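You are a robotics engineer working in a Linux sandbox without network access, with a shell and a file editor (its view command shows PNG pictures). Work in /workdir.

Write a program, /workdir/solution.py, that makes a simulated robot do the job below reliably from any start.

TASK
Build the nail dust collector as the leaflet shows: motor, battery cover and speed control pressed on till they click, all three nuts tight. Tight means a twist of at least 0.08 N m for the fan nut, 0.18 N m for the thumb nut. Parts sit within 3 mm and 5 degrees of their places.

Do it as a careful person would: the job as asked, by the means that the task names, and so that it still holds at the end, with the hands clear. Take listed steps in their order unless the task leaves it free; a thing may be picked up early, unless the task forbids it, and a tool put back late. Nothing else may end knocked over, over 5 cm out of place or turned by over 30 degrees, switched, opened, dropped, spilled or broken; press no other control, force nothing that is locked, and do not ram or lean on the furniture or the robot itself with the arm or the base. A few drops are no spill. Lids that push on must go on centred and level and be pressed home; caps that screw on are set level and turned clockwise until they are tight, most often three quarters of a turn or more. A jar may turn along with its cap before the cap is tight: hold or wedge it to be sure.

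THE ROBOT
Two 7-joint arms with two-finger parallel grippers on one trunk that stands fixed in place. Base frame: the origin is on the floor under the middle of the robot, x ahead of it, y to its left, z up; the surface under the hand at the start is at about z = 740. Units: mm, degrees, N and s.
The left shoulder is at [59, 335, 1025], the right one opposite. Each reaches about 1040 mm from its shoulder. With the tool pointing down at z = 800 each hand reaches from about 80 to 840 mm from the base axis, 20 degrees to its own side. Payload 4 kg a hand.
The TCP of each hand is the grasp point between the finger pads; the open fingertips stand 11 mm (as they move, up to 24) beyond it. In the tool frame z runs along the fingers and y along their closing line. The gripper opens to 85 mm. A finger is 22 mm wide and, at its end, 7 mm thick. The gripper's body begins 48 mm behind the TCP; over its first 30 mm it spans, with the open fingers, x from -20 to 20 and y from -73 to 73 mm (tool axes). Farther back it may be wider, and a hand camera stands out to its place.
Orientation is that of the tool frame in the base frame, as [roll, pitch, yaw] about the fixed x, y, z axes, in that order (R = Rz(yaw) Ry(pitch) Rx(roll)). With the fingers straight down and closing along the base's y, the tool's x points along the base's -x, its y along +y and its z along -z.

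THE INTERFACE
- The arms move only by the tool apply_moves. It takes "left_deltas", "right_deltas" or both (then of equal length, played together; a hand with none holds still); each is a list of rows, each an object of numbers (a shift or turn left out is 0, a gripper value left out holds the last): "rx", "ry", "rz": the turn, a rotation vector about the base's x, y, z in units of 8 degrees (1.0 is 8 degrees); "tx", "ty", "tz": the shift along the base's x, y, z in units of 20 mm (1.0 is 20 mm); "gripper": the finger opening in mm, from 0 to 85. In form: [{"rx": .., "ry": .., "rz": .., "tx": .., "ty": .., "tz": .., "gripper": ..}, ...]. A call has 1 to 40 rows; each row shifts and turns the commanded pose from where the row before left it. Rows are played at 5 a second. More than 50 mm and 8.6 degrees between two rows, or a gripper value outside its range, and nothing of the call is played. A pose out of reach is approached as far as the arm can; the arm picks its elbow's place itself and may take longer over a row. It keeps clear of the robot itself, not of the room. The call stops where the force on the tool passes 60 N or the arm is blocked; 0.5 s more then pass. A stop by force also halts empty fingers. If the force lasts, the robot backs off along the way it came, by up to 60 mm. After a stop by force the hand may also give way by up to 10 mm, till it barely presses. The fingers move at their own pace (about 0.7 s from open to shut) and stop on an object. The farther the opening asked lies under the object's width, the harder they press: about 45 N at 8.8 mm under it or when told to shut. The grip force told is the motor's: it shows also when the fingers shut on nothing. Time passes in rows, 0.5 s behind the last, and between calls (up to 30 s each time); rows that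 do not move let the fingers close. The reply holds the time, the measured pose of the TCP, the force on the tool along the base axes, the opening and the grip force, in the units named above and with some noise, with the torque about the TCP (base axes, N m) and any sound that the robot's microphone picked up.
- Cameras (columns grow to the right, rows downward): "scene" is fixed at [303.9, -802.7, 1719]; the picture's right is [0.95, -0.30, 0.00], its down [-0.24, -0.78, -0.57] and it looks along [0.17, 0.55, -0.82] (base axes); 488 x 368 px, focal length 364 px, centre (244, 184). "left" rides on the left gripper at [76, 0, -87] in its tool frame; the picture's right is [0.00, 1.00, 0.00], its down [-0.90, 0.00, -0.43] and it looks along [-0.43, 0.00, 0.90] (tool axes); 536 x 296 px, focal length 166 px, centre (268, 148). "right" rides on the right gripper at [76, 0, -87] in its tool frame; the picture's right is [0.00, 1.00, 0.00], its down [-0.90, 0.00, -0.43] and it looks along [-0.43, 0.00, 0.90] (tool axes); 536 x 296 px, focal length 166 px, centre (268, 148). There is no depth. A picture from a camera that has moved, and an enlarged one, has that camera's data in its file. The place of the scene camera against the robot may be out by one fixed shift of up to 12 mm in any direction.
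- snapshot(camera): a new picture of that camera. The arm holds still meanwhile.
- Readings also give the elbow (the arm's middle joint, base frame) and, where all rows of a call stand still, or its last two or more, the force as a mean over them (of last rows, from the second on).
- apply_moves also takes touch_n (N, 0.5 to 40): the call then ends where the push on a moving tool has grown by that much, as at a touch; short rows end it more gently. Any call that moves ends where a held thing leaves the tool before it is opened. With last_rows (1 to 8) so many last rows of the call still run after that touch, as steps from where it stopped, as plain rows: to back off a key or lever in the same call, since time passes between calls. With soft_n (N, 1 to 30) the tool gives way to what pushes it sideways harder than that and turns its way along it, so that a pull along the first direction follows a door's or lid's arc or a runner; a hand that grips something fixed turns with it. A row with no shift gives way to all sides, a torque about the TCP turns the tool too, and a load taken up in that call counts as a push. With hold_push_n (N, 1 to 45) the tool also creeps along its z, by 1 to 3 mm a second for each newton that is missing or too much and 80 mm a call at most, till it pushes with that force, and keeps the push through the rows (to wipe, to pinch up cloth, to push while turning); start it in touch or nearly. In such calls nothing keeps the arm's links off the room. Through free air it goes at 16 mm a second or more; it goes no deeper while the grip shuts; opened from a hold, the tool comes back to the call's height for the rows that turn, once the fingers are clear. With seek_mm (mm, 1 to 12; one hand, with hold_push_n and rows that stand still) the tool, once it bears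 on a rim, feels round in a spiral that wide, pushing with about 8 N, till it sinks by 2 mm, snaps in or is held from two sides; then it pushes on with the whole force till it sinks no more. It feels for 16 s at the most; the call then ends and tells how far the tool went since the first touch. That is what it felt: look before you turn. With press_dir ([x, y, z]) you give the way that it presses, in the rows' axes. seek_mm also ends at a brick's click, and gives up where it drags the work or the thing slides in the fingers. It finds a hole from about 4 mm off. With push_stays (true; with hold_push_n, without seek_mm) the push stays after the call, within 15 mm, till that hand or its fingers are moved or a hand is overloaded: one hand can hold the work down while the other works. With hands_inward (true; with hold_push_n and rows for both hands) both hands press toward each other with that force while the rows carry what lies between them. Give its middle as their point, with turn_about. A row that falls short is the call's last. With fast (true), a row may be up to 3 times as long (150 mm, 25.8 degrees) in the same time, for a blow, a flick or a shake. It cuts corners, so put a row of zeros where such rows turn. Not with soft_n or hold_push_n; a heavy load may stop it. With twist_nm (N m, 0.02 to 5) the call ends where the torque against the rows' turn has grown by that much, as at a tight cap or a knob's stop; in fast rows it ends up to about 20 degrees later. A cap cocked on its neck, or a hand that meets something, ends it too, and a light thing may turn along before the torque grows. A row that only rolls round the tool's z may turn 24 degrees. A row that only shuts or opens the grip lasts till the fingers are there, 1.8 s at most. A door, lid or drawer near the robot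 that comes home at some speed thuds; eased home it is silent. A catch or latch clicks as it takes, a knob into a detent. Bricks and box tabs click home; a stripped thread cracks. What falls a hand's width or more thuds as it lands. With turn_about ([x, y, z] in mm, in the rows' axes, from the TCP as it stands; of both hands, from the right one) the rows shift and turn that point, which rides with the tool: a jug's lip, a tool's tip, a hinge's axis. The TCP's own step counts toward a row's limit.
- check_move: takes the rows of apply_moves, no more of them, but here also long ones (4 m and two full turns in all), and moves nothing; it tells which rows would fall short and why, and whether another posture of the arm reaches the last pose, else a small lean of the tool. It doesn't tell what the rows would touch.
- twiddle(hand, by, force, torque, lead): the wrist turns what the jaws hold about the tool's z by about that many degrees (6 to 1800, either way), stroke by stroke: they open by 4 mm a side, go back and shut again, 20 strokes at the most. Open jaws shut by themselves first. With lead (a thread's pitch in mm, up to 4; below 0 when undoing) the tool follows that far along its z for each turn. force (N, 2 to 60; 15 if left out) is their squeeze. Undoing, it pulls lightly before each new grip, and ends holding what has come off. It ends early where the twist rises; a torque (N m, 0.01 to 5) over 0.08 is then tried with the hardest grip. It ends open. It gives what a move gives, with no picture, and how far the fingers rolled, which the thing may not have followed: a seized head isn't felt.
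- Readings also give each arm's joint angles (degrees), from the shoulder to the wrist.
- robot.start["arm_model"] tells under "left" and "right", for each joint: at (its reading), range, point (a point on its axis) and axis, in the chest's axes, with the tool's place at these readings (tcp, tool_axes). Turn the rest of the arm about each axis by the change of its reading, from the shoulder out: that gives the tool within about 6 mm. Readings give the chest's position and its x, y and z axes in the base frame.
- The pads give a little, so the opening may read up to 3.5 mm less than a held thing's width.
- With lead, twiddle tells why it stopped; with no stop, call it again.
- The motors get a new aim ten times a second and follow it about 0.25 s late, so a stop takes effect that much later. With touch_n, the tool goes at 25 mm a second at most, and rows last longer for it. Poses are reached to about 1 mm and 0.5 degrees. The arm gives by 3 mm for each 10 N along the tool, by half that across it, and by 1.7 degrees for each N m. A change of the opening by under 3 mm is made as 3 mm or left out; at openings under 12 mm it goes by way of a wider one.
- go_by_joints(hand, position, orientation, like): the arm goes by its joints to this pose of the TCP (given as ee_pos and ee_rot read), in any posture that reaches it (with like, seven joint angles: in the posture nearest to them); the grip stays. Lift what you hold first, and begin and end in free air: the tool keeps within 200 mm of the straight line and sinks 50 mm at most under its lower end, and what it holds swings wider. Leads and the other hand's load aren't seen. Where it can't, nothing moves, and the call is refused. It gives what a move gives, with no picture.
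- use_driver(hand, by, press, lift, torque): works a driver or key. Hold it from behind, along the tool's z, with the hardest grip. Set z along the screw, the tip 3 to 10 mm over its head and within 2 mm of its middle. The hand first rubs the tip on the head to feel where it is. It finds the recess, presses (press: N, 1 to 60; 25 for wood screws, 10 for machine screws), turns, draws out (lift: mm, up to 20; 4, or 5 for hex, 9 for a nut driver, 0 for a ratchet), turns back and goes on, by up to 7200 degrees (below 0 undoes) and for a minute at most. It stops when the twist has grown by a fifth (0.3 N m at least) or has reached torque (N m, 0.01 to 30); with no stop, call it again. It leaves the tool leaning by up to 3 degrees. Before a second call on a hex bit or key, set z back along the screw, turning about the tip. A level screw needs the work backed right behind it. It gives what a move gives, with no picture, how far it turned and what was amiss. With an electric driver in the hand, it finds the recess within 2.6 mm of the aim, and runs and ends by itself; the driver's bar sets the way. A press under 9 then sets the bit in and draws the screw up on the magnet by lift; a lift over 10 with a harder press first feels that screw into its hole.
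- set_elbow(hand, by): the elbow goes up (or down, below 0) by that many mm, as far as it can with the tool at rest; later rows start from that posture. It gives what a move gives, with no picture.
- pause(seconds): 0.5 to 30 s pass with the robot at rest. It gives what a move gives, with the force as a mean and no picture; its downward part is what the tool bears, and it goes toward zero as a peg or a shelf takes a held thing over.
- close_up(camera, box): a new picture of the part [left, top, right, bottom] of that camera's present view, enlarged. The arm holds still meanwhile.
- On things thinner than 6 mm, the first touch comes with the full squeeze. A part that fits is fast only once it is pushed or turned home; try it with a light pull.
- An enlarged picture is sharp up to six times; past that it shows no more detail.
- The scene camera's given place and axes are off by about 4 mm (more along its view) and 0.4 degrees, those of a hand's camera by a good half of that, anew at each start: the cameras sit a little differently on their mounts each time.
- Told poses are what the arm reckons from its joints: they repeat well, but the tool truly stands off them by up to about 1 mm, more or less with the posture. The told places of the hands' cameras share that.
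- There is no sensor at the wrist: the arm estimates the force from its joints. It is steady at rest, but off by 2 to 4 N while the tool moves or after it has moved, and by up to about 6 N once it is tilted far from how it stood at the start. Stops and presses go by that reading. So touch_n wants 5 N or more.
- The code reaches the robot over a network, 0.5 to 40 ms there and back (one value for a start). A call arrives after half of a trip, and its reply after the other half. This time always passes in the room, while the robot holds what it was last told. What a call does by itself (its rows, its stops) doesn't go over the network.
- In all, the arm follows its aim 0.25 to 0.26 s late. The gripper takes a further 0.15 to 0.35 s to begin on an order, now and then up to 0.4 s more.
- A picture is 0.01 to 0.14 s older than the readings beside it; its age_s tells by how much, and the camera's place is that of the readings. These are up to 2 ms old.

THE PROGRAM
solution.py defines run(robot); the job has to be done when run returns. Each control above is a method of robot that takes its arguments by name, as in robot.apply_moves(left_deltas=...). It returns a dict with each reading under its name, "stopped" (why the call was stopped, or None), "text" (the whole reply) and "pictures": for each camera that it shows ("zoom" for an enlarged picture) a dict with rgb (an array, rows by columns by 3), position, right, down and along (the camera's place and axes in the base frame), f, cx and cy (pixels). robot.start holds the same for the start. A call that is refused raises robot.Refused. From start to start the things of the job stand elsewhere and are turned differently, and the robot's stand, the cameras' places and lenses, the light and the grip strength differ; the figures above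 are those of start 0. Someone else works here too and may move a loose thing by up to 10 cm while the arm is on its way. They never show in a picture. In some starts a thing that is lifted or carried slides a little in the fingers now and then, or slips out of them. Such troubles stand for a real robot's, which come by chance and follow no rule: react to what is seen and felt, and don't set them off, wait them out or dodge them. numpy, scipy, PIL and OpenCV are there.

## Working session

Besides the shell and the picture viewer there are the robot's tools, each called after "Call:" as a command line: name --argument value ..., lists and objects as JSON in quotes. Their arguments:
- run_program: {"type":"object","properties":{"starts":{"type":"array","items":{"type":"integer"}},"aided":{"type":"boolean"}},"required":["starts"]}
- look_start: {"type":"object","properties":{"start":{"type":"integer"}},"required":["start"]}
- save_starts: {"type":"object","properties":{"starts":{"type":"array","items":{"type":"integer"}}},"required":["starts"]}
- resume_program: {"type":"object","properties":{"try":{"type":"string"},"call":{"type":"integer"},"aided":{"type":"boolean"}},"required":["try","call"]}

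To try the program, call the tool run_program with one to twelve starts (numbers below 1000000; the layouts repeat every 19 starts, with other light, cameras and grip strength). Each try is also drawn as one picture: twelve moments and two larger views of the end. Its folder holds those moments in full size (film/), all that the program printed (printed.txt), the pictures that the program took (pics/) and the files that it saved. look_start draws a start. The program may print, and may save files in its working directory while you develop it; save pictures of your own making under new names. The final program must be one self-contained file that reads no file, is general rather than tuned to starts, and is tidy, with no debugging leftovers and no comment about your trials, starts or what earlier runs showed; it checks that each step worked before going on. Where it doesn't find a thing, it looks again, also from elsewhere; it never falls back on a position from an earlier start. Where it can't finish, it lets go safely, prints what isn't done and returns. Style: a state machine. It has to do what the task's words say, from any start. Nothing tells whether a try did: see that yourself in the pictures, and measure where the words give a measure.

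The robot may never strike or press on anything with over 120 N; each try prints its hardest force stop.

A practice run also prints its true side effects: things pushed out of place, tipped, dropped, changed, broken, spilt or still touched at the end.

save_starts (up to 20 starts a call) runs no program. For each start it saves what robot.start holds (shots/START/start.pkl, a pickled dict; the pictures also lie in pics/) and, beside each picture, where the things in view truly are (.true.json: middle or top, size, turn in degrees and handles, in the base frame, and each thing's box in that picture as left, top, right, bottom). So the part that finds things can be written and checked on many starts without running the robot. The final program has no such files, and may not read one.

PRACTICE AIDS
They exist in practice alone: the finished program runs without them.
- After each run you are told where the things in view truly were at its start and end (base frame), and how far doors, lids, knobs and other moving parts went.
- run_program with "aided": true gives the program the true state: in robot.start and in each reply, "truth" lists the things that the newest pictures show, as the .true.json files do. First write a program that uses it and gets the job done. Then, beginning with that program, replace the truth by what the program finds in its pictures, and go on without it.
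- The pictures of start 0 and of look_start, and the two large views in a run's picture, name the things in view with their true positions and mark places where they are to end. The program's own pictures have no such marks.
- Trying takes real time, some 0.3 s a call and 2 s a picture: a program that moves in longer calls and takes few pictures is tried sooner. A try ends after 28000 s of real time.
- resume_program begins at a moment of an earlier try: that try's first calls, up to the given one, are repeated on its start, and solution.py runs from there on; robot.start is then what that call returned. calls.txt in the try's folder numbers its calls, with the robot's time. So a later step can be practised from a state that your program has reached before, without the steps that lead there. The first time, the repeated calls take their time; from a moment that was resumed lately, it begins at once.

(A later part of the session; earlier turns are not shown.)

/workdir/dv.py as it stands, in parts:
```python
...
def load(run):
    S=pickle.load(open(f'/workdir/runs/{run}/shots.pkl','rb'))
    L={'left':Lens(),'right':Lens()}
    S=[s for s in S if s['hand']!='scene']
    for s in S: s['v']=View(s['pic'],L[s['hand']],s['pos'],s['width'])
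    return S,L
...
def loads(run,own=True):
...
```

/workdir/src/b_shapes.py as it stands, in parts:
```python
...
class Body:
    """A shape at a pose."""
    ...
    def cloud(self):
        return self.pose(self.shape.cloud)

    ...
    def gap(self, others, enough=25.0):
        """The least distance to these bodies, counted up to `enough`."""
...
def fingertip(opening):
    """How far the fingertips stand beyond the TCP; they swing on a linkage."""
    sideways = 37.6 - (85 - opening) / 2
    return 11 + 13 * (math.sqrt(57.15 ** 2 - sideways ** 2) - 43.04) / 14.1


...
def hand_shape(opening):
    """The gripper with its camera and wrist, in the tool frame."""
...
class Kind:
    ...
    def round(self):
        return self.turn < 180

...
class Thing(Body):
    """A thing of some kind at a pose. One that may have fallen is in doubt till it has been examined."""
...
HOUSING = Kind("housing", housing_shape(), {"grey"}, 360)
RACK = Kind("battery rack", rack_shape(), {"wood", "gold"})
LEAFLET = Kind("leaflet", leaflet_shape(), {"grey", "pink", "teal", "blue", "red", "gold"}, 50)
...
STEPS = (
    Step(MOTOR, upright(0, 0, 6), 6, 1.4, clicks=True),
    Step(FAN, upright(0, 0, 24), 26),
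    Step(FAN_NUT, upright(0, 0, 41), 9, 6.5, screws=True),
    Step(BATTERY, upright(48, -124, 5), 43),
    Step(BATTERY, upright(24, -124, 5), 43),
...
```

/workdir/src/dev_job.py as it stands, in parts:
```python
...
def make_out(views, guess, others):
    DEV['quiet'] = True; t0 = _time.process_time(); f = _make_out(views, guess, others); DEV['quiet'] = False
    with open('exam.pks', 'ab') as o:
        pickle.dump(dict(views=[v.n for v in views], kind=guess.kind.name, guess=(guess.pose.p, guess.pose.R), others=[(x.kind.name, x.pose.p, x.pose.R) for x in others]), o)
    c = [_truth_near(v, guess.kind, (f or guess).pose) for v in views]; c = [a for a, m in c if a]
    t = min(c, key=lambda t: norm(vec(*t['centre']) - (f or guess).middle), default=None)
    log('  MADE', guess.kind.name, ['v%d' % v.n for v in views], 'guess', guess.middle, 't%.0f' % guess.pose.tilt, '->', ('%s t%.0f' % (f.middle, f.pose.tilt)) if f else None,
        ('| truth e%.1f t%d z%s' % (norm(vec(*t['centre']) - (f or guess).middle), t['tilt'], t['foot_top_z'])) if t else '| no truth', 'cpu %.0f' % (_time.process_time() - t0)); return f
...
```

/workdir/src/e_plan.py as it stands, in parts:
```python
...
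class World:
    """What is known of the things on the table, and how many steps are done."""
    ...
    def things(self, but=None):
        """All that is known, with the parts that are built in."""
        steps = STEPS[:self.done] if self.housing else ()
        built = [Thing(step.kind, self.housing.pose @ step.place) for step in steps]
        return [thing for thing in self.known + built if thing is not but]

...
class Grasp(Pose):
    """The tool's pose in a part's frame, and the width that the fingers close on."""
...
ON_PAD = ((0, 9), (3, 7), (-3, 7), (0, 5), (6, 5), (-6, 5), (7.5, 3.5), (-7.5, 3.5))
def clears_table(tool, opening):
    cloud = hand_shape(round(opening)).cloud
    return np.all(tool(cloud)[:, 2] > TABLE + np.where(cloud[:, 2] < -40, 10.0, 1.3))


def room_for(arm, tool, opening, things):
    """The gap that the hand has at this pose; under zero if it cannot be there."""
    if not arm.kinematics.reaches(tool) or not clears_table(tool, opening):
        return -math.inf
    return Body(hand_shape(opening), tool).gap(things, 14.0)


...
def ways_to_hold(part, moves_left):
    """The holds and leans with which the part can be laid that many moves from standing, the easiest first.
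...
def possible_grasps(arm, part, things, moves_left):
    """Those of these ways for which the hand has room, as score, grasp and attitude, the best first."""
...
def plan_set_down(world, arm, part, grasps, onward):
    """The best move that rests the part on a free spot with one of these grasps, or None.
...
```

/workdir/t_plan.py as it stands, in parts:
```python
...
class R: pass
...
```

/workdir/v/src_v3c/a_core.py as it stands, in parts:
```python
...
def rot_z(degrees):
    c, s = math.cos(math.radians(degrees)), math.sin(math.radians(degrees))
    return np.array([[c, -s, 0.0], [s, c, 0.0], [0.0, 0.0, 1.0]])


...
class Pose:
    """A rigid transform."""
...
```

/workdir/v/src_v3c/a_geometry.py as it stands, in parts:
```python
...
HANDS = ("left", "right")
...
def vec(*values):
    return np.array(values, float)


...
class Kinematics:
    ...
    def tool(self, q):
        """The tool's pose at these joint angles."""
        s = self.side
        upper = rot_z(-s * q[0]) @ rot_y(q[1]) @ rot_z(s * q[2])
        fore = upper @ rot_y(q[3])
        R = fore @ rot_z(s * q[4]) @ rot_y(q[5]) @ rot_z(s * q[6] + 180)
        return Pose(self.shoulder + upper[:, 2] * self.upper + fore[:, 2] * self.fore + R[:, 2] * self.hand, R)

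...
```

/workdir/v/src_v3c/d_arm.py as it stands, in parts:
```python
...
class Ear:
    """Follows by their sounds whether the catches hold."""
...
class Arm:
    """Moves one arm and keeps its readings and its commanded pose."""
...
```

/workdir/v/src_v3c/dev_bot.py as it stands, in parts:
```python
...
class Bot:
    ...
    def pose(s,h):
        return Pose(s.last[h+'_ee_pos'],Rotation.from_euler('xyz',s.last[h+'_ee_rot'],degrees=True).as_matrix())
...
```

```bash
cd /workdir && cat src/c_vision.py src/c2_detect.py src/c3_examine.py
```

```text
# ----------------------------------------------------------------------------
# Pictures
# ----------------------------------------------------------------------------

CAMERA = Pose((76, 0, -87), rot_y(-25.47) @ rot_z(90))
CAMERA_F, CAMERA_SIZE = 166.3, vec(536, 296)


def sample(image, pixels):
    """Bilinear look-up at an array of pixel positions."""
    flat = pixels.reshape(-1, 2).astype(np.float32)
    padded = np.zeros((len(flat) // 512 + 1, 512, 2), np.float32)
    padded.reshape(-1, 2)[:len(flat)] = flat
    values = cv2.remap(image, padded, None, cv2.INTER_LINEAR, borderMode=cv2.BORDER_REPLICATE)
    return values.reshape(-1, *image.shape[2:])[:len(flat)].reshape(*pixels.shape[:-1], *image.shape[2:])


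@dataclass(eq=False)
class Lens:
    """What has been learned about one hand's camera."""
    mount: Pose = CAMERA
    table_hue: np.ndarray = None


class View:
    """A picture by a hand's camera, with the pose of that hand."""

    def __init__(self, picture, lens, position, opening):
        axes = orthonormal(np.column_stack([picture[key] for key in ("right", "down", "along")]))
        self.tool = Pose(position, axes @ CAMERA.R.T)
        self.hand = Body(hand_shape(round(opening)), self.tool)
        self.lens = lens
        self.rgb = np.asarray(picture["rgb"])
        self.f = float(picture["f"])
        self.centre = vec(picture["cx"], picture["cy"]) - 0.5
        self.size = vec(self.rgb.shape[1], self.rgb.shape[0])

    def smooth(self):
        return cv2.GaussianBlur(self.rgb.astype(np.float32), (0, 0), 0.9)

    @property
    def camera(self):
        return self.tool @ self.lens.mount

    def project(self, points):
        local = self.camera.inverse()(points)
        return self.centre + self.f * local[..., :2] / np.maximum(local[..., 2:], 1.0)

    def rays(self, pixels):
        flat = (pixels - self.centre) / self.f
        return np.concatenate([flat, np.ones_like(flat[..., :1])], -1) @ self.camera.R.T

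    def inside(self, pixels, margin=0.0):
        return np.all((pixels >= margin) & (pixels <= self.size - 1 - margin), -1)

    def scale(self, point):
        """Pixels to a millimetre at that point."""
        return self.f / max(self.camera.inverse()(point)[2], 20.0)

    def sees(self, points, bodies):
        """Which points are in the picture and hidden neither by the hand nor by those bodies."""
        seen, eye = self.inside(self.project(points), 3), self.camera.p
        for body in (self.hand, *bodies):
            if seen.any() and body.could_hide(points[seen], eye):
                seen[seen] = ~body.hides(points[seen], eye, 1.0)
        return seen


# ----------------------------------------------------------------------------
# Fitting a model to the edges in pictures
# ----------------------------------------------------------------------------

class Profiles:
    """The change of colour across each visible edge point of a body, `reach` mm to both sides."""

    def __init__(self, view, body, others, reach):
        eye, edges = view.camera.p, body.shape.edges
        points, tangents = body.pose(edges[:, :3]), edges[:, 3:6] @ body.pose.R.T
        across = np.cross(tangents, unit(points - eye))
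        beside = unit(across) * edges[:, 6:]
        points = points + beside
        seen = (np.linalg.norm(across, axis=1) > 0.15) & (beside @ body.pose.R[:, 2] > -0.5)
        seen &= ~body.hides(points, eye, -0.8)
        seen[seen] = view.sees(points[seen], others)
        self.seen, self.points, self.across = seen, points[seen], unit(across[seen])
        self.pixel = 1 / view.scale(body.pose.p)
        self.step = self.pixel / 2
        self.middle = math.ceil(reach / self.step) + 3
        self.offsets = np.arange(-self.middle, self.middle + 1) * self.step
        lines = self.points[:, None] + self.across[:, None] * self.offsets[:, None]
        colours = sum(sample(view.smooth, view.project(lines + tangents[seen, None] * side * self.pixel))
                      for side in (-1.5, 0, 1.5)) / 3
        change = np.linalg.norm(np.gradient(colours, axis=1), axis=2) / self.step
        self.change = change / (colours.mean((1, 2))[:, None] + 25) * max(self.pixel, 0.25)

    def levers(self, frame):
        """How each point's offset grows with the shifts and turns of that frame."""
        points, across = frame.inverse()(self.points), self.across @ frame.R
        return np.hstack([across, np.cross(points, across) * math.pi / 180])

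    def nearest(self, reach):
        """The offset of the clearest edge near each point, and how clear it is."""
        rows, change = np.arange(len(self.points)), self.change
        peaks = np.zeros_like(change)
        peaks[:, 1:-1] = change[:, 1:-1] * (change[:, 1:-1] >= np.maximum(change[:, :-2], change[:, 2:]))
        best = np.argmax(np.sqrt(peaks) * np.exp(-0.5 * (self.offsets / reach) ** 2), 1)
        best = np.clip(best, 1, len(self.offsets) - 2)
        before, peak, after = (change[rows, best + k] for k in (-1, 0, 1))
        part = 0.5 * (before - after) / np.minimum(before - 2 * peak + after, -1e-6)
        return self.offsets[best] + self.step * np.clip(part, -0.5, 0.5), clarity(peaks[rows, best])

    def scores(self, offsets, blur):
        """The summed clarity for each row of trial offsets."""
        spread = cv2.dilate(clarity(self.change), np.ones((1, 2 * int(blur / self.step) + 1), np.uint8))
        index = np.clip(np.rint(offsets / self.step).astype(int) + self.middle, 0, 2 * self.middle)
        return spread[np.arange(len(self.points)), index].sum(1)


def clarity(change):
    return change ** 2 / (change ** 2 + 0.08 ** 2)


def twist_pose(twist):
    return Pose(twist[:3], from_rotvec(twist[3:]))


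def solve(levers, offsets, weights, start, noise):
    """Robust least squares that holds the unknowns, now at `start`, to about one."""
    step = np.zeros(len(start))
    for _ in range(4):
        w = weights / (1 + ((offsets - levers @ step) / noise) ** 2)
        w = w * 10 / max(w.sum(), 10) / noise ** 2
        step = np.linalg.solve(levers.T @ (levers * w[:, None]) + np.eye(len(start)),
                               levers.T @ (w * offsets) - start)
    return start + step


@dataclass
class Fit:
    """A fitted pose, the share of the edges that is in view and the share of these that bears it out."""
    pose: Pose
    support: float = 0.0
    seen: float = 0.0


def fit(views, body, others, play, frame=None):
    """Fits a body that may be off by `play`: shifts and turns along level axes or those of that frame."""
    play, frame = vec(*play), frame or body.frame
    free = np.flatnonzero(play)
    sweep = play * vec(1, 1, 1, *[math.radians(body.shape.radius)] * 3)

    def moved(amounts):
        twist = np.zeros(6)
        twist[free] = amounts * play[free]
        pose = frame @ twist_pose(twist) @ frame.inverse() @ body.pose
        return Body(body.shape, Pose(pose.p, orthonormal(pose.R)))

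    def measure(amounts, reach):
        found = [Profiles(view, moved(amounts), others, reach) for view in views]
        found = [f for f in found if len(f.points)]
        return found, [f.levers(frame)[:, free] * play[free] for f in found]

    amounts = np.zeros(len(free))
    found, levers = measure(amounts, norm(sweep))
    if sum(len(f.points) for f in found) < 10:
        return Fit(body.pose)
    grain = max(0.7, found[0].pixel, (np.prod(2 * sweep[free]) / min(14 ** len(free), 8000)) ** (1 / len(free)))
    trials = vec(*itertools.product(*(np.linspace(-1, 1, 2 * round(s / grain) + 1) * (s > grain / 2)
                                      for s in sweep[free])))
    scores = sum(f.scores(trials @ l.T, grain / 2) for f, l in zip(found, levers))
    amounts = trials[np.argmax(scores * (1 - 0.04 * (trials ** 2).mean(1)))]
    for reach in (1.5 * grain, 1.0, 0.6):
        reach = max(reach, 1.2 * found[0].pixel)
        found, levers = measure(amounts, 2 * reach)
        if not found:
            return Fit(body.pose)
        offsets, clear = (np.concatenate(c) for c in zip(*(f.nearest(reach) for f in found)))
        before, levers = amounts, np.vstack(levers)
        amounts = solve(levers, offsets, clear, before, reach / 2)
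    left = offsets - levers @ (amounts - before)
    return Fit(moved(amounts).pose, float(np.mean(clear * (np.abs(left) < reach))),
               len(left) / len(body.shape.edges))


def calibrate(views, housing, others):
    """Corrects the camera's mount from views of the housing; returns the housing's fit."""
    lens, amounts = views[0].lens, np.zeros(9)
    free, play = [0, 1, 5], vec(3, 3, 5, 0.4, 0.4, 0.4, 10, 10, 3)
    poses = [fit([view], housing, others, (15, 15, 12, 0, 0, 2.5)).pose for view in views]
    mount, start = lens.mount, poses[0].at_height(housing.pose.p[2])
    for reach, noise in ((1.2, 1.5), (1.5, 0.4), (1.0, 0.2), (0.8, 0.15), (0.6, 0.1)):
        levers, offsets, clear = [], [], []
        for view, pose in zip(views, poses):
            found = Profiles(view, Body(housing.shape, pose), others, 2 * reach)
            common = start @ twist_pose(vec(*amounts[6:8] * play[6:8], 0, 0, 0, amounts[8] * play[8]))
            apart = found.points - common(pose.inverse()(found.points))
            offset, weight = found.nearest(reach)
            levers.append(np.hstack([-found.levers(view.camera), found.levers(common)[:, free]]) * play)
            offsets.append(offset + np.sum(apart * found.across, 1))
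            clear.append(weight)
        levers, offsets, clear = np.vstack(levers), np.concatenate(offsets), np.concatenate(clear)
        before = amounts
        amounts = solve(levers, offsets, clear, before, noise)
        lens.mount = mount @ twist_pose(amounts[:6] * play[:6])
        poses = [start @ twist_pose(vec(*amounts[6:8] * play[6:8], 0, 0, 0, amounts[8] * play[8]))] * len(views)
    left = offsets - levers @ (amounts - before)
    return Fit(poses[0], float(np.mean(clear * (np.abs(left) < reach))))


# ----------------------------------------------------------------------------
# Finding things by their colour and outline
# ----------------------------------------------------------------------------

# Hues as log(red / green) and log(green / blue), counted from the table's.
PALETTE = {"table": (0, 0), "grey": (-0.18, -0.21), "wood": (0.01, 0.15), "gold": (0.08, 0.47),
           "red": (0.75, -0.27), "pink": (0.15, -0.27), "blue": (-0.40, -0.52), "teal": (-0.52, -0.21)}
CHART_CORNER, CHART_SIZE = vec(150, -850), vec(950, 1550)
SURE, LIKELY = 0.55, 0.3


def colours_of(view):
    """The index in the palette for each pixel."""
    hues = -np.diff(np.log(view.smooth + 6), axis=2)
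    if view.lens.table_hue is None:
        spots = level(vec(*itertools.product(range(300, 850, 10), range(-550, 400, 10))), TABLE)
        seen = sample(hues, view.project(spots[view.sees(spots, [])]))
        warm = np.linalg.norm(seen - np.percentile(seen, 70, axis=0), axis=1) < 0.1
        view.lens.table_hue = np.median(seen[warm], 0)
    hues -= view.lens.table_hue
    return np.argmin([np.sum((hues - hue) ** 2, 2) for hue in PALETTE.values()], 0).astype(np.uint8)


@dataclass
class Match:
    """A thing, the share of its outline that is in view and the share that parts its colour from others."""
    thing: Thing
    score: float = 0.0
    seen: float = 0.0


class Chart:
    """A view laid flat on the table: 1 where it shows the kind's colour, -1 elsewhere, 0 where it is hidden."""

    def __init__(self, view, kind, others, coarsest=5.0):
        self.kind, self.eye = kind, view.camera.p
        self.cell = float(np.clip(kind.shape.radius / 30, 1.3, coarsest))
        lens = vec((view.f, 0, view.centre[0]), (0, view.f, view.centre[1]), (0, 0, 1))
        cells = np.column_stack([(self.cell, 0, 0), (0, self.cell, 0), vec(*CHART_CORNER, TABLE) - self.eye])
        signs = np.float32([1 if name in kind.colours else -1 for name in PALETTE])[colours_of(view)]
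        self.signs = cv2.warpPerspective(signs, lens @ view.camera.R.T @ cells,
                                         (CHART_SIZE / self.cell).astype(int), flags=cv2.WARP_INVERSE_MAP)
        alike = [other for other in others if kind.colours & (other.kind.colours | {"grey"})]
        self.signs[grown(self.shadow(view.hand, *alike), 3 / self.cell) > 0] = 0
        self.signs[(self.shadow(*others) > 0) & (self.signs < 0)] = 0

    def flat(self, points):
        """Where on the table these points are seen."""
        rays = points - self.eye
        return self.eye[:2] + rays[..., :2] * (self.eye[2] - TABLE) / np.maximum(-rays[..., 2:], 5)

    def shadow(self, *bodies):
        """The cells that these bodies cover as seen from the camera."""
        mask = np.zeros(self.signs.shape, np.uint8)
        for body in bodies:
            for corners in body.shape.opaque_corners:
                flat = self.flat(body.pose(corners))
                outline = cv2.convexHull(np.rint((flat - CHART_CORNER) / self.cell * 8).astype(np.int32))
                cv2.fillConvexPoly(mask, outline, 1, shift=3)
        return mask

    def foreshortening(self, thing):
        return 1 - (thing.top - TABLE) / 2 / (self.eye[2] - TABLE)

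    def match(self, thing, reach):
        """The thing where its outline suits the colour best, within `reach` mm."""
        mask, r = self.shadow(thing), math.ceil(reach / self.cell)
        x, y, width, height = cv2.boundingRect(mask)
        if min(width, height) < 3:
            return Match(thing)
        inner = np.pad(mask[y:y + height, x:x + width], 4)
        inner, outer = inner - grown(inner, -3), grown(inner, 3) - inner
        weights = (inner / inner.sum() - outer / outer.sum()).astype(np.float32) / 2
        signs = cv2.warpAffine(self.signs, vec((1, 0, r + 4 - x), (0, 1, r + 4 - y)),
                               (width + 2 * r + 8, height + 2 * r + 8), flags=cv2.INTER_NEAREST)
        _, score, _, (i, j) = cv2.minMaxLoc(cv2.matchTemplate(signs, weights, cv2.TM_CCORR))
        seen = np.abs(weights * signs[j:j + height + 8, i:i + width + 8]).sum()
        shift = vec(i - r, j - r, 0) * self.cell * self.foreshortening(thing)
        return Match(Thing(thing.kind, thing.pose.shifted(shift)), score, float(seen))

    def patches(self):
        """The middles and reaches of the patches of colour that are of about the kind's size."""
        _, _, boxes, middles = cv2.connectedComponentsWithStats((cv2.blur(self.signs, (3, 3)) > 0.2).astype(np.uint8))
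        across = np.ptp(self.kind.shape.cloud, axis=0)
        for box, middle in zip(boxes[1:], middles[1:]):
            size = box[2:4].max() * self.cell
            if box[4] * self.cell ** 2 > across[0] * across[1] / 8 and size < 3 * across.max() + 150:
                yield CHART_CORNER + middle * self.cell, size / 2

    def candidates(self):
        """The best match on each patch for each way in which the kind may rest."""
        kind, step = self.kind, math.degrees(3 * self.cell / self.kind.shape.radius)
        for (middle, reach), attitude in itertools.product(self.patches(), kind.attitudes):
            period = (kind.turn if attitude[2, 2] > 0.5 else 360) or 1
            poses = [resting(kind, rot_z(yaw) @ attitude) for yaw in np.arange(-period / 2, period / 2, step)]
            spot = self.eye[:2] + (middle - self.eye[:2]) * self.foreshortening(Thing(kind, poses[0]))
            for _ in range(4):
                best, pose = max(((self.match(Thing(kind, pose.shifted(vec(*spot, 0))), reach), pose)
                                  for pose in poses), key=lambda pair: pair[0].score)
                spot, before = (best.thing.pose.p - pose.p)[:2], spot
                reach = norm(spot - before)
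                if reach < 4 * self.cell or best.score < 0.25 * best.seen:
                    break
            yield best


def grown(mask, cells):
    """The mask grown by that many cells, or shrunk if they are below zero."""
    disc = cv2.getStructuringElement(cv2.MORPH_ELLIPSE, (2 * round(abs(cells)) + 1,) * 2)
    return (cv2.dilate if cells > 0 else cv2.erode)(mask, disc)


def resting(kind, R):
    """The pose of a thing that is turned so and rests on the table, its middle over the origin."""
    cloud = kind.shape.cloud @ R.T
    return Pose((*-(cloud.min(0) + cloud.max(0))[:2] / 2, TABLE - cloud[:, 2].min()), R)


def detect(views, kind, others, least_support):
    """The best match for a thing of this kind that its edges and the other views bear out, or None."""
    charts, best, best_merit = [Chart(view, kind, others) for view in views], None, 0.03
    for view, chart in zip(views, charts):
        for match in chart.candidates():
            if match.score < 0.3 * match.seen:
                continue
            thing, cell = match.thing, chart.cell
            edges = fit([view], thing, others, thing.play(1.5 * cell + 1, math.degrees(2 * cell / kind.shape.radius)))
            thing.pose = edges.pose
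            if edges.support < least_support or edges.seen < 0.35 or thing.gap(others) < -6:
                continue
            evidence = sum(m.score - 0.2 * m.seen for m in (other.match(thing, 7) for other in charts))
            merit = evidence * edges.support * edges.seen * (0.6 if kind is BATTERY and thing.pose.tilt > 45 else 1)
            if merit > best_merit:
                best, best_merit = match, merit
    return best


def suspect(views, kind, others, area):
    """A thing of this kind at the likeliest patch of its colour, on what lies behind that patch, or None."""
    matches = [(match, view.camera.p) for view in views for match in Chart(view, kind, others).candidates()
               if match.score > 0.2 and outside(area, match.thing.pose.p[:2]) < 200]
    if not matches:
        return None
    match, eye = max(matches, key=lambda pair: pair[0].score)
    thing = match.thing
    ray = np.linspace(eye, thing.middle, 100)
    met = np.any([other.shape.distance(other.pose.inverse()(ray)) < 3 for other in others], 0)
    return Thing(kind, thing.pose.shifted(ray[np.argmax(met) - 1] - thing.middle))


def outside(area, points):
    """How far the points are outside of a convex area."""
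    return (points @ area.equations[:, :2].T + area.equations[:, 2]).max(-1)


def follow(view, thing, others):
    """The thing if this view leaves it where it was, another one if it has moved, or None if it is gone."""
    here = Chart(view, thing.kind, others).match(thing, 5)
    if here.seen < 0.5 or here.score > 0.7 * here.seen:
        return thing
    found = detect([view], thing.kind, others, SURE)
    if found and found.score > here.score + 0.1:
        moved = thing.shape.distance(thing.pose.inverse()(found.thing.cloud)).max()
        return found.thing if moved > 5 else thing
    return thing if here.score > 0.15 * here.seen else None


def shows_minus(view, battery):
    """Whether the end taken for the battery's top is its minus pole, which is as blue as its sleeve."""
    face = battery.pose(level(np.vstack([ring(3, 8), ring(5, 12)]), 64))
    facing = unit(view.camera.p - face[0]) @ battery.pose.R[:, 2] > 0.25
    blue = np.float32(colours_of(view) == list(PALETTE).index("blue"))
    return facing and view.sees(face, []).all() and sample(blue, view.project(face)).mean() > 0.6


# ----------------------------------------------------------------------------
# Telling how a part lies that may have fallen anyhow
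# ----------------------------------------------------------------------------

WAYS = ring(1, 24)


class Silhouette:
    """How far the patch of colour next to a point reaches each way on a chart, and whether it is seen to end there."""

    def __init__(self, chart, point):
        self.chart, solid = chart, (chart.signs > 0).astype(np.uint8)
        _, labels, boxes, _ = cv2.connectedComponentsWithStats(solid)
        solid[boxes[labels, 4] * chart.cell ** 2 < 25] = 0
        _, labels = cv2.connectedComponents(grown(solid, 4 / chart.cell))
        cells = np.argwhere(solid)
        spots, labels = CHART_CORNER + cells[:, ::-1] * chart.cell, labels[tuple(cells.T)]
        nearness = np.exp(-np.sum((spots - chart.flat(point)) ** 2, 1) / (chart.kind.shape.radius + 15) ** 2)
        self.found = nearness.sum() * chart.cell ** 2 > 20
        if self.found:
            spots = spots[labels == np.argmax(np.bincount(labels, nearness))]
            self.tips = spots[np.argmax(spots @ WAYS.T, 0)] + WAYS * chart.cell / 2
            beyond = (self.tips + WAYS * 4 - CHART_CORNER) / chart.cell
            self.ends = sample(chart.signs, beyond) != 0

    def shortfall(self, corners):
        """By how much the outline of each set of corners falls short of the patch each way."""
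        return np.sum(self.tips * WAYS, 1) - (self.chart.flat(corners) @ WAYS.T).max(-2)

    def levers(self, point):
        """How the outline of something at that point reaches farther with its shifts."""
        eye = self.chart.eye
        slope = np.sum((self.tips - eye[:2]) * WAYS, 1) / (eye[2] - TABLE)
        return np.column_stack([WAYS, slope]) * (eye[2] - TABLE) / (eye[2] - point[2])


def placed_by(silhouettes, shape, turns, point):
    """For each of the shape's turns, the place of its middle that suits the silhouettes best, and the misfit."""
    corners = shape.cloud[ConvexHull(shape.cloud, qhull_options="A0.999").vertices] - shape.middle
    corners, middles = corners @ turns.transpose(0, 2, 1), np.tile(point, (len(turns), 1))
    levers = np.vstack([s.levers(point) for s in silhouettes])
    ends, slack = np.concatenate([s.ends for s in silhouettes]), 1 + shape.radius / 40
    for _ in range(6):
        short = np.hstack([s.shortfall(corners + middles[:, None]) for s in silhouettes])
        trust = np.where(ends | (short > 0), 1.0, 0.15)
        weighted = (trust / np.hypot(short, slack))[..., None] * levers
        middles += np.linalg.solve(levers.T @ weighted + 0.01 * np.eye(3),
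                                   weighted.transpose(0, 2, 1) @ short[..., None])[..., 0]
        middles[:, 2] = np.clip(middles[:, 2], TABLE - corners[..., 2].min(1) - 2, TABLE + 130)
    return middles, np.mean(trust * np.log1p((short / slack) ** 2), 1)


def all_turns(kind):
    """Attitudes about 15 degrees apart, short of those that look alike."""
    return np.array([rot_z(azimuth) @ rot_y(tilt) @ rot_z(spin) for tilt in range(0, 181, 15)
                     for azimuth in np.linspace(0, 360, max(1, round(24 * math.sin(math.radians(tilt)))), False)
                     for spin in np.arange(0, kind.turn or 1, 13)])


def turn_between(kind, R, other):
    """The angle between two attitudes of a thing of that kind."""
    spin = wrap(heading((other.T @ R)[:, 0]), kind.turn or 1e-6)
    return math.hypot(Pose(R=other.T @ R).tilt, spin)


def outlined_poses(views, kind, others, point):
    """The poses near that point in which a thing of this kind would show the silhouettes that are seen."""
    silhouettes = [s for s in (Silhouette(Chart(view, kind, others, 1.5), point) for view in views) if s.found]
    if len(silhouettes) < 2:
        return []
    turns, chosen, poses = all_turns(kind), [], []
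    middles, misfits = placed_by(silhouettes, kind.shape, turns, point)
    for index in np.argsort(misfits):
        R, middle = turns[index], middles[index]
        if len(chosen) < 10 and all(turn_between(kind, R, other) > 24 for other in chosen):
            chosen.append(R)
            for step in (6, 4, 2, 1):
                near = R @ from_rotvec(vec(*itertools.product((-step, 0, step), repeat=3)))
                places, misfit = placed_by(silhouettes, kind.shape, near, middle)
                R, middle = near[np.argmin(misfit)], places[np.argmin(misfit)]
            poses.append((misfit.min(), Pose(middle - R @ kind.shape.middle, R)))
    return [pose for misfit, pose in poses if misfit < 2 * min(m for m, _ in poses) + 0.15]


def settled(thing):
    """The thing laid square on its nearest side, and on the table if it is near that."""
    R, shape = thing.pose.R, thing.shape
    up = np.sign(R[2]) * (np.abs(R[2]) == np.abs(R[2]).max())
    if not thing.kind.turn and abs(R[2, 2]) < 0.7:
        up = unit(R[2] * (1, 1, 0))
    R = Rotation.align_vectors([UP], [R @ up])[0].as_matrix() @ R
    laid = Thing(thing.kind, Pose(thing.middle - R @ shape.middle, R))
    if laid.bottom < TABLE + 4:
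        laid.pose = laid.pose.raised(TABLE - laid.bottom)
    return laid


def make_out(views, guess, others):
    """The thing that these views show about where the guess is, in whatever way it lies, or None.

    One that looks the same both ways up is taken to point the way the guess does.
    """
    kind, best, best_merit = guess.kind, None, 0.0
    turn = math.degrees(3 / kind.shape.radius)
    for pose in [guess.pose] + outlined_poses(views, kind, others, guess.middle):
        thing = Thing(kind, pose)
        play = (2.5, 2.5, 2.5, turn, turn, turn * bool(kind.turn))
        free = fit(views, thing, others, play, Pose(thing.middle, pose.R))
        thing.pose = free.pose
        laid = settled(thing)
        leaning = turn_between(kind, laid.pose.R, thing.pose.R) > 4
        square = fit(views, laid, others, laid.play(2, turn / 2))
        laid.pose = square.pose
        for candidate, found, bonus in [(laid, square, 0.03)] + [(thing, free, 0.0)] * leaning:
            gap = min(candidate.gap(others), candidate.bottom - TABLE)
            merit = (found.support + bonus - 0.4 - 0.03 * np.clip(abs(gap) - 2, 0, 7)) * found.seen
            if merit > best_merit:
                best, best_merit = candidate, merit
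    if best and kind in (FAN_NUT, BATTERY) and best.pose.R[:, 2] @ guess.pose.R[:, 2] < 0:
        best.pose = best.pose @ kind.flip
    return best
```

```bash
cd /workdir && grep -E "DROP|MADE|MOVE|SUSPECT|AXIS|TROUBLE" runs/029_start36/log.txt | cut -c1-230 | head -24; cat t_plan.py | head -50; cat dv.py | head -60
```

```text
 129.2   MOVE right fan motor to [424.1 123.3 758. ] from [466.3  91.5 758. ] lean 0 > 0 w 36 tilt 90 > 90 cpu 7.4
 150.6 DROP fan motor lean 0 at [459.3  93.3 919.4]
 219.3   MADE fan motor ['v18', 'v19', 'v20'] guess [486.  316.9 758. ] t90 -> None | truth e301.1 t121 z[726.0, 780.0] cpu 1
 219.3 !! TROUBLE Trouble what seemed to be the fan motor could not be made out
 283.4   MADE fan motor ['v26', 'v27', 'v28'] guess [490.9  12.4 758. ] t90 -> [496.1  17.4 753.4] t121 | truth e1.5 t121 z[726.0, 780.0] cpu 3
 283.4   MOVE left fan motor to [394.8 143.9 757.9] from [487.8  33.8 764.5] lean 42 > 30 w 18 tilt 121 > 90 cpu 7.9
 364.9   MADE fan motor ['v34', 'v35', 'v36'] guess [413.4 154.7 757.9] t90 -> [414.8 153.  757.9] t90 | truth e1.3 t90 z[738.0, 778.0] cpu 4
 364.9   MOVE left fan motor to [413.4 104.7 740. ] from [396.2 142.2 757.9] lean 30 > 60 w 36 tilt 90 > 0 cpu 4.1
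 438.5   MADE fan motor ['v42', 'v43', 'v44'] guess [413.4 104.7 761.5] t0 -> [413.5 104.8 761.5] t0 | truth e0.7 t0 z[740.0, 784.0] cpu 5
 438.5   MOVE left fan motor final from [413.5 104.8 740. ] lean 0 > 0 w 36 tilt 0 > 0 cpu 0.5
 502.9   MOVE left fan wheel final from [495.3 357.1 740. ] lean 0 > 0 w 30 tilt 0 > 0 cpu 0.3
 541.4   MOVE left fan nut final from [375.9 296.5 740. ] lean 0 > 0 w 25 tilt 0 > 0 cpu 0.1
 562.7 DROP fan nut lean 24.0 at [406.3 273.3 906.5]
 618.2   MADE fan nut ['v67', 'v68', 'v69'] guess [493.8 176.6 745.5] t0 -> [500.9 176.2 752.3] t90 | truth e1.2 t90 z[735.0, 769.0] cpu 2
 618.2   MOVE left speed control to [513.4 379.7 740. ] from [437.6 223.  740. ] lean 0 > 0 w 24 tilt 0 > 0 cpu 27.6
 684.6   MOVE left speed control to [513.4 379.7 740. ] from [513.4 379.7 740. ] lean 0 > 0 w 24 tilt 0 > 0 cpu 28.8
 744.8   MOVE left speed control to [513.4 379.7 740. ] from [513.4 379.7 740. ] lean 0 > 0 w 24 tilt 0 > 0 cpu 23.2
 799.7   MOVE left speed control to [513.4 379.7 740. ] from [513.4 379.7 740. ] lean 0 > 0 w 24 tilt 0 > 0 cpu 20.3
 851.1   MOVE left speed control to [513.4 379.7 740. ] from [513.4 379.7 740. ] lean 0 > 0 w 24 tilt 0 > 0 cpu 27.4
 910.3   MOVE left speed control to [513.4 379.7 740. ] from [513.4 379.7 740. ] lean 0 > 0 w 24 tilt 0 > 0 cpu 25.1
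 966.9   MOVE left speed control to [513.4 379.7 740. ] from [513.4 379.7 740. ] lean 0 > 0 w 24 tilt 0 > 0 cpu 21.4
1019.7   MOVE left speed control to [513.4 379.7 740. ] from [513.4 379.7 740. ] lean 0 > 0 w 24 tilt 0 > 0 cpu 23.7
1074.8   MOVE left speed control to [513.4 379.7 740. ] from [513.4 379.7 740. ] lean 0 > 0 w 24 tilt 0 > 0 cpu 28.2
1134.5   MOVE left speed control to [513.4 379.7 740. ] from [513.4 379.7 740. ] lean 0 > 0 w 24 tilt 0 > 0 cpu 29.0
from dv import *
for _f in ('d_arm','e_plan'): exec(compile(open(f'/workdir/src/{_f}.py').read(),_f,'exec'))
class R: pass
def truths(k):
    TT={}
    for c in ('scene','right','left'):
        for t in json.load(open(f'/workdir/shots/{k}/pics/000_{c}.true.json'))['things']: TT[(t['name'],tuple(t['centre']))]=t
    return [t for t in TT.values() if t['name'] in NAMES]
EXTRA={5:[],11:[],13:[],17:[]}
def world_of(k):
    w=World()
    for t in truths(k):
        th=Thing(NAMES[t['name']],true_pose(t))
        w.known.append(th)
    w.area=ConvexHull(np.vstack([t.cloud[:,:2] for t in w.things()]))
    w.calibrated=True; w.known.append(Thing(LEAFLET,upright(*(w.housing.pose.p+vec(198,-25,0)))))
    return w
if __name__=='__main__':
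  for k in map(int,sys.argv[1:]):
    r=R(); r.start=pickle.load(open(f'shots/{k}/start.pkl','rb')); arms=[Arm(r,h,Ear()) for h in HANDS]
    w=world_of(k); last=None; out=[]; t0=time.time(); n=0
    while w.done<len(STEPS):
        if not [t for t in w.loose if t.kind is w.step.kind]: out.append('('+w.step.kind.name+' unseen)'); w.done+=1; continue
        m=plan_move(w,arms,last); n+=1
        if m is None or n>4: out.append('**FAIL '+w.step.kind.name); w.done+=1; n=0; continue
        last=m.arm; T=m.part.pose@m.grasp
        if m.final:
            out.append('%s%s%.0f'%(m.part.kind.name[:3],m.arm.name[0].upper(),room_for(m.arm,T,m.grasp.opening,w.things(but=m.part)))+('/%.1f'%room_for(m.arm,w.housing.pose@m.goal.raised(w.step.rest)@m.grasp,round(m.part.kind.width+6),w.things(but=m.part)) if k==0 else '')); w.known.remove(m.part); w.done+=1; n=0
        else:
            out.append('[%s %s lean %.0f>%.0f w%.0f room %.0f to %.0f,%.0f]'%(m.part.kind.name,m.arm.name[0].upper(),180-T.tilt,180-(m.goal@m.grasp).tilt,m.grasp.width,room_for(m.arm,T,m.grasp.opening,w.things(but=m.part)),*m.goal.p[:2])); m.part.pose=m.goal
    print(k,'%.0fs'%(time.time()-t0),' '.join(out))
import sys, pickle, glob, json, time, numpy as np, cv2
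from mont import mont
for _f in ('a_geometry','b_shapes','c_vision'):
    exec(compile(open(f'/workdir/src/{_f}.py').read(),_f,'exec'))
import os
if os.path.exists('/workdir/src/c2_detect.py'): exec(compile(open('/workdir/src/c2_detect.py').read(),'c2','exec'))
exec(compile(open('/workdir/src/c3_examine.py').read(),'c3','exec'))
np.set_printoptions(precision=2,suppress=True,linewidth=170)
exec(open('/workdir/src/dev_truth.py').read())
def load(run):
    S=pickle.load(open(f'/workdir/runs/{run}/shots.pkl','rb'))
    L={'left':Lens(),'right':Lens()}
    S=[s for s in S if s['hand']!='scene']
    for s in S: s['v']=View(s['pic'],L[s['hand']],s['pos'],s['width'])
    return S,L
def draw(v,body,others=(),scale=2,im=None,reach=.8):
    if im is None: im=cv2.resize(v.rgb,None,fx=scale,fy=scale,interpolation=cv2.INTER_CUBIC)
    f=Profiles(v,body,others,2)
    if len(f.points):
        o,c=f.nearest(reach)
        for p,oo,cc in zip((v.project(f.points)+.5)*scale-.5,o,c):
            cv2.circle(im,tuple(np.round(p*8).astype(int).tolist()),9,(0,255,0) if cc>.5 and abs(oo)<max(.6,f.pixel) else (255,0,0) if cc>.5 else (0,128,255),-1,cv2.LINE_AA,3)
    return im
def text(im,t):
    cv2.putText(im,t,(4,18),0,.6,(255,255,0),1,cv2.LINE_AA); return im
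def loads(run,own=True):
    S=[]; L={'left':Lens(),'right':Lens()}
    with open(f'/workdir/runs/{run}/shots.pks','rb') as f:
        while True:
            try: s=pickle.load(f)
            except EOFError: break
            s['pic']['rgb']=cv2.imdecode(np.frombuffer(s['pic']['rgb'],np.uint8),1)
            s['v']=View(s['pic'],L[s['hand']],s['pos'],s['width']); S.append(s)
            if own: L[s['hand']].mount=Pose(*s['mount'])
    return S,L
```

```bash
cd /workdir && cat > t_36.py <<'E'
from t_plan import *
def pks(f):
    o=[]
    with open(f,'rb') as h:
        while True:
            try:o.append(pickle.load(h))
            except EOFError: return o
K={k.name:k for k in [HOUSING,RACK,LEAFLET]+[s.kind for s in STEPS]}
ex=pks('runs/029_start36/exam.pks')[4]
S,L=loads('029_start36')
others=[Thing(K[n],Pose(p,R)) for n,p,R in ex['others']]
nut=make_out([S[i]['v'] for i in ex['views']],Thing(K[ex['kind']],Pose(*ex['guess'])),others)
print(nut.pose.p,nut.pose.R)
w=World(); w.known=others[:-2]+[nut]; w.done=2; w.calibrated=True
w.area=ConvexHull(np.vstack([t.cloud[:,:2] for t in w.known if t.kind is not LEAFLET]))
for t in w.known: print(t.kind.name,t.pose.p,'gap %.0f'%nut.gap([t],200) if t is not nut else '')
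r=R(); r.start=pickle.load(open('shots/17/start.pkl','rb')); arms=[Arm(r,h,Ear()) for h in HANDS]
pickle.dump(([(t.kind.name,t.pose.p,t.pose.R) for t in w.known]),open('v/w36.pkl','wb'))
for arm in arms:
    for ml in range(3):
        t0=time.time(); ways=ways_to_hold(nut,ml); g=possible_grasps(arm,nut,w.things(but=nut),ml)
        print(arm.name,ml,len(ways),len(g),'%.1f'%(time.time()-t0),[(round(s,1),gr.width,round(180-(nut.pose@gr).tilt),round(180-(a@gr).tilt)) for s,gr,a in g[:4]])
E
python3 t_36.py
```

```text
[495.37 175.73 752.28] [[-0.01  0.08  1.  ]
 [ 0.19 -0.98  0.08]
 [ 0.98  0.19  0.  ]]
housing [639.34  84.44 740.  ] gap 7
leaflet [850.15  92.98 740.  ] gap 200
grille [692.56 317.55 740.  ] gap 91
wrist pad [ 418.51 -247.24  740.  ] gap 200
filter [ 539.65 -254.95  740.  ] gap 200
filter [ 569.97 -397.44  740.  ] gap 200
battery rack [ 701.97 -160.37  740.  ] gap 200
battery [ 425.52 -139.98  740.  ] gap 200
battery [ 641.56 -234.9   740.  ] gap 200
battery [796.18 133.85 740.  ] gap 200
battery cover [ 591.26 -161.22  740.  ] gap 200
thumb nut [477.34 -32.1  740.  ] gap 181
thumb nut [416.85 -17.03 740.  ] gap 161
speed control [437.6 223.  740. ] gap 42
fan nut [495.37 175.73 752.28] 
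left 0 48 0 0.0 []
left 1 248 24 1.4 [(np.float64(4.2), 25, 16, 16), (np.float64(4.2), 25, 16, 16), (np.float64(4.1), 25, 8, 8), (np.float64(4.1), 25, 8, 8)]
left 2 44 0 0.0 []
right 0 48 0 0.0 []
right 1 248 12 0.6 [(np.float64(5.7), 25, 16, 16), (np.float64(5.7), 25, 16, 16), (np.float64(5.2), 25, 16, 16), (np.float64(5.2), 25, 16, 16)]
right 2 44 0 0.0 []
```

```bash
cd /workdir && cat >> t_36.py <<'E'
arm=arms[0]; things=w.things(but=nut)
g=possible_grasps(arm,nut,things,1)
start=nut.pose
def onward(pose):
    nut.pose=pose
    sc=[len(possible_grasps(o,nut,things,0)) for o in arms]
    print('onward',pose.p,pose.R[2],sc,len(ways_to_hold(nut,0)), 'bottom %.2f'%nut.bottom)
    nut.pose=start
    return None
plan_set_down(w,arm,nut,g,onward)
E
python3 t_36.py | tail -n +24 | head -20
```

```text
right 2 44 0 0.1 []
onward [523.74 254.67 752.28] [ 0.98  0.19 -0.  ] [0, 0] 40 bottom 740.00
onward [449.48 132.42 752.28] [ 0.98  0.19 -0.  ] [0, 0] 40 bottom 740.00
onward [449.48  82.42 752.28] [ 0.98  0.19 -0.  ] [0, 0] 40 bottom 740.00
onward [ 499.48 -117.58  752.28] [ 0.98  0.19 -0.  ] [0, 0] 40 bottom 740.00
onward [449.48  32.42 752.28] [ 0.98  0.19 -0.  ] [0, 0] 40 bottom 740.00
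onward [474.48 182.42 752.28] [ 0.98  0.19 -0.  ] [0, 0] 40 bottom 740.00
onward [548.74 304.67 752.28] [ 0.98  0.19 -0.  ] [0, 0] 40 bottom 740.00
onward [581.99 234.43 752.28] [ 0.98  0.19 -0.  ] [0, 0] 40 bottom 740.00
onward [529.24 210.17 752.28] [ 0.98  0.19 -0.  ] [0, 0] 40 bottom 740.00
onward [629.24 210.17 752.28] [ 0.98  0.19 -0.  ] [0, 0] 40 bottom 740.00
onward [754.24 185.17 752.28] [0.98 0.19 0.  ] [0, 0] 48 bottom 740.00
onward [679.24 210.17 752.28] [ 0.98  0.19 -0.  ] [0, 0] 40 bottom 740.00
onward [ 474.48 -167.58  752.28] [ 0.98  0.19 -0.  ] [0, 0] 40 bottom 740.00
onward [451.49 -90.57 752.28] [ 0.98  0.19 -0.  ] [0, 0] 40 bottom 740.00
onward [484.01 232.42 752.28] [ 0.98  0.19 -0.  ] [0, 0] 40 bottom 740.00
onward [524.48 -48.08 752.28] [0.98 0.19 0.  ] [0, 0] 48 bottom 740.00
onward [ 554.24 -114.83  752.28] [0.98 0.19 0.  ] [0, 0] 48 bottom 740.00
onward [ 649.48 -123.08  752.28] [0.98 0.19 0.  ] [0, 0] 48 bottom 740.00
onward [ 476.49 -340.57  752.28] [0.98 0.19 0.  ] [0, 0] 48 bottom 740.00
```

```bash
cd /workdir && cat > t_36b.py <<'E'
exec(open('t_36.py').read().split("for t in w.known: print")[0])
r=R(); r.start=pickle.load(open('shots/17/start.pkl','rb')); arms=[Arm(r,h,Ear()) for h in HANDS]
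arm=arms[0]; part=nut; nut.pose=Pose((449.48,82.42,752.28),rot_z(30)@nut.pose.R); things=w.things(but=nut)
alone=[Body(part.shape,Pose())]
for drawback,width,point,R_,att in ways_to_hold(nut,0)[:14]:
    out=[]
    for aside,depth in ON_PAD:
        grasp=Grasp(point-R_@vec(aside,0,fingertip(width)-depth),R_,width); tool=part.pose@grasp
        out.append('%d%d:%.0f:%.1f'%(clears_table(tool,width),clears_table(att@grasp,width),room_for(arm,tool,grasp.opening,things),Body(hand_shape(grasp.opening),grasp).gap(alone)))
    print('%.1f'%drawback,width,point,'%.0f>%.0f'%(180-tool.tilt,180-(att@grasp).tilt),*out)
E
python3 t_36b.py | tail -14
```

```text
6.0 25 [0.  0.  8.5] 48>42 00:-inf:6.2 00:-inf:6.2 10:-11:6.2 00:-14:6.2 01:-inf:6.2 10:-11:6.2 01:-inf:6.2 10:-11:6.2
6.0 25 [0.  0.  8.5] 48>42 00:-inf:6.2 00:-inf:6.2 00:-inf:6.2 00:-inf:6.2 10:-22:6.2 01:-inf:6.2 10:-21:6.2 01:-inf:6.2
6.0 25 [0.  0.  8.5] 42>48 00:-inf:6.2 10:-21:6.2 00:-inf:6.2 00:-21:6.2 10:-20:6.2 01:-inf:6.2 10:-22:6.2 01:-inf:6.2
6.0 25 [0.  0.  8.5] 48>42 00:-inf:6.2 00:-inf:6.2 00:-inf:6.2 00:-inf:6.2 10:-22:6.2 01:-inf:6.2 10:-21:6.2 01:-inf:6.2
6.0 25 [0.  0.  8.5] 42>48 00:-inf:6.2 10:-21:6.2 00:-inf:6.2 00:-21:6.2 10:-20:6.2 01:-inf:6.2 10:-22:6.2 01:-inf:6.2
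6.0 25 [0.  0.  8.5] 48>42 00:-inf:6.2 00:-inf:6.2 10:-11:6.2 00:-14:6.2 01:-inf:6.2 10:-11:6.2 01:-inf:6.2 10:-11:6.2
6.8 25 [0.  0.  8.5] 54>36 00:-inf:6.2 00:-inf:6.2 10:-21:6.2 00:-inf:6.2 01:-inf:6.2 10:-19:6.2 01:-inf:6.2 10:-17:6.2
6.8 25 [0.  0.  8.5] 54>36 00:-inf:6.2 00:-inf:6.2 00:-inf:6.2 00:-inf:6.2 00:-inf:6.2 01:-inf:6.2 00:-inf:6.2 01:-inf:6.2
6.8 25 [0.  0.  8.5] 36>54 00:-inf:6.2 10:-19:6.2 00:-inf:6.2 10:-20:6.2 10:-20:6.2 01:-inf:6.2 10:-22:6.2 01:-inf:6.2
6.8 25 [0.  0.  8.5] 54>36 00:-inf:6.2 00:-inf:6.2 00:-inf:6.2 00:-inf:6.2 00:-inf:6.2 01:-inf:6.2 00:-inf:6.2 01:-inf:6.2
6.8 25 [0.  0.  8.5] 36>54 00:-inf:6.2 10:-19:6.2 00:-inf:6.2 10:-20:6.2 10:-20:6.2 01:-inf:6.2 10:-22:6.2 01:-inf:6.2
6.8 25 [0.  0.  8.5] 54>36 00:-inf:6.2 00:-inf:6.2 10:-21:6.2 00:-inf:6.2 01:-inf:6.2 10:-19:6.2 01:-inf:6.2 10:-17:6.2
7.5 25 [0.  0.  8.5] 60>30 00:-inf:6.2 00:-inf:6.2 10:-36:6.2 00:-inf:6.2 01:-inf:6.2 10:-33:6.2 01:-inf:6.2 10:-32:6.2
7.5 25 [0.  0.  8.5] 60>30 00:-inf:6.2 00:-inf:6.2 00:-inf:6.2 00:-inf:6.2 00:-inf:6.2 01:-inf:6.2 00:-inf:6.2 01:-inf:6.2
```

```bash
cd /workdir && for s in 0 4 28 33; do echo $s; grep -E "(DROP|MADE|MOVE).*fan nut" runs/029_start$s/log.txt | cut -c1-200; done; python3 - <<'E'
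exec(open('/workdir/t_36.py').read().split("for t in w.known: print")[0])
print(nut.bottom, nut.middle)
E
```

```text
0
 455.4   MOVE left fan nut final from [399.8  94.2 740. ] lean 0 > 0 w 25 tilt 0 > 0 cpu 0.2
 476.3 DROP fan nut lean 0 at [409.8  84.7 906.7]
 532.5   MADE fan nut ['v55', 'v56', 'v57'] guess [435.  189.5 745.5] t0 -> [439.1 185.1 752.4] t90 | truth e0.5 t90 z[735.0, 769.0] cpu 2
 532.5   MOVE left fan nut to [481.5 100.5 740. ] from [442.9 181.2 752.4] lean 25 > 65 w 25 tilt 90 > 0 cpu 0.9
 607.4   MADE fan nut ['v63', 'v64', 'v65'] guess [481.5 100.5 745.5] t0 -> [481.6  99.8 745.5] t0 | truth e0.7 t0 z[740.0, 751.0] cpu 4
 607.4   MOVE left fan nut final from [481.6  99.8 740. ] lean 0 > 0 w 25 tilt 0 > 0 cpu 0.2
4
 305.0   MOVE right fan nut final from [466.7 -69.3 740. ] lean 0 > 0 w 25 tilt 0 > 0 cpu 0.3
 325.1 DROP fan nut lean 40 at [500.3 -79.4 906.7]
 357.1   MADE fan nut ['v36', 'v37', 'v38'] guess [472.3 -50.7 745.5] t0 -> [473.9 -50.8 745.5] t0 | truth e0.9 t180 z[740.0, 751.0] cpu 4
 357.1   MOVE right fan nut final from [473.9 -50.8 740. ] lean 0 > 0 w 25 tilt 0 > 0 cpu 0.4
 454.9   MADE fan nut ['v46', 'v47', 'v48'] guess [477.5  48.2 745.5] t180 -> [478.7  51.  745.5] t180 | no truth cpu 4
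 454.9   MOVE left fan nut to [482.2  50.9 752.5] from [478.7  51.  751. ] lean 66 > 24 w 25 tilt 180 > 90 cpu 2.8
 542.5   MADE fan nut ['v54', 'v55', 'v56'] guess [477.5  48.2 752.5] t90 -> [475.   52.1 752.5] t90 | truth e0.5 t90 z[735.0, 769.0] cpu 2
 542.5   MOVE left fan nut to [477.5  48.2 740. ] from [479.7  54.9 752.5] lean 25 > 65 w 25 tilt 90 > 0 cpu 2.0
 620.3   MADE fan nut ['v62', 'v63', 'v64'] guess [477.5  48.2 745.5] t0 -> [477.8  47.9 745.5] t0 | truth e1.1 t0 z[740.0, 751.0] cpu 4
 632.1   MOVE right fan nut final from [477.8  47.9 740. ] lean 0 > 0 w 25 tilt 0 > 0 cpu 0.3
28
 490.0   MOVE left fan nut final from [316.4 -14.6 740. ] lean 0 > 0 w 25 tilt 0 > 0 cpu 0.2
 510.9 DROP fan nut lean 45.0 at [341.7 -25.  906.3]
 544.0   MADE fan nut ['v55', 'v56', 'v57'] guess [417.4 -16.6 745.5] t0 -> [417.9 -17.1 745.5] t0 | truth e1.4 t0 z[740.0, 751.0] cpu 4
 544.0   MOVE right fan nut final from [417.9 -17.1 740. ] lean 0 > 0 w 25 tilt 0 > 0 cpu 0.4
33
 333.5   MOVE right fan nut to [469.9 259.1 740. ] from [774.4 -66.9 740. ] lean 8 > 8 w 25 tilt 0 > 0 cpu 4.9
 435.4   MOVE left fan nut final from [469.9 259.1 740. ] lean 0 > 0 w 25 tilt 0 > 0 cpu 0.2
[495.37 175.73 752.28] [[-0.01  0.08  1.  ]
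 [ 0.19 -0.98  0.08]
 [ 0.98  0.19  0.  ]]
740.0 [500.86 176.15 752.28]
```

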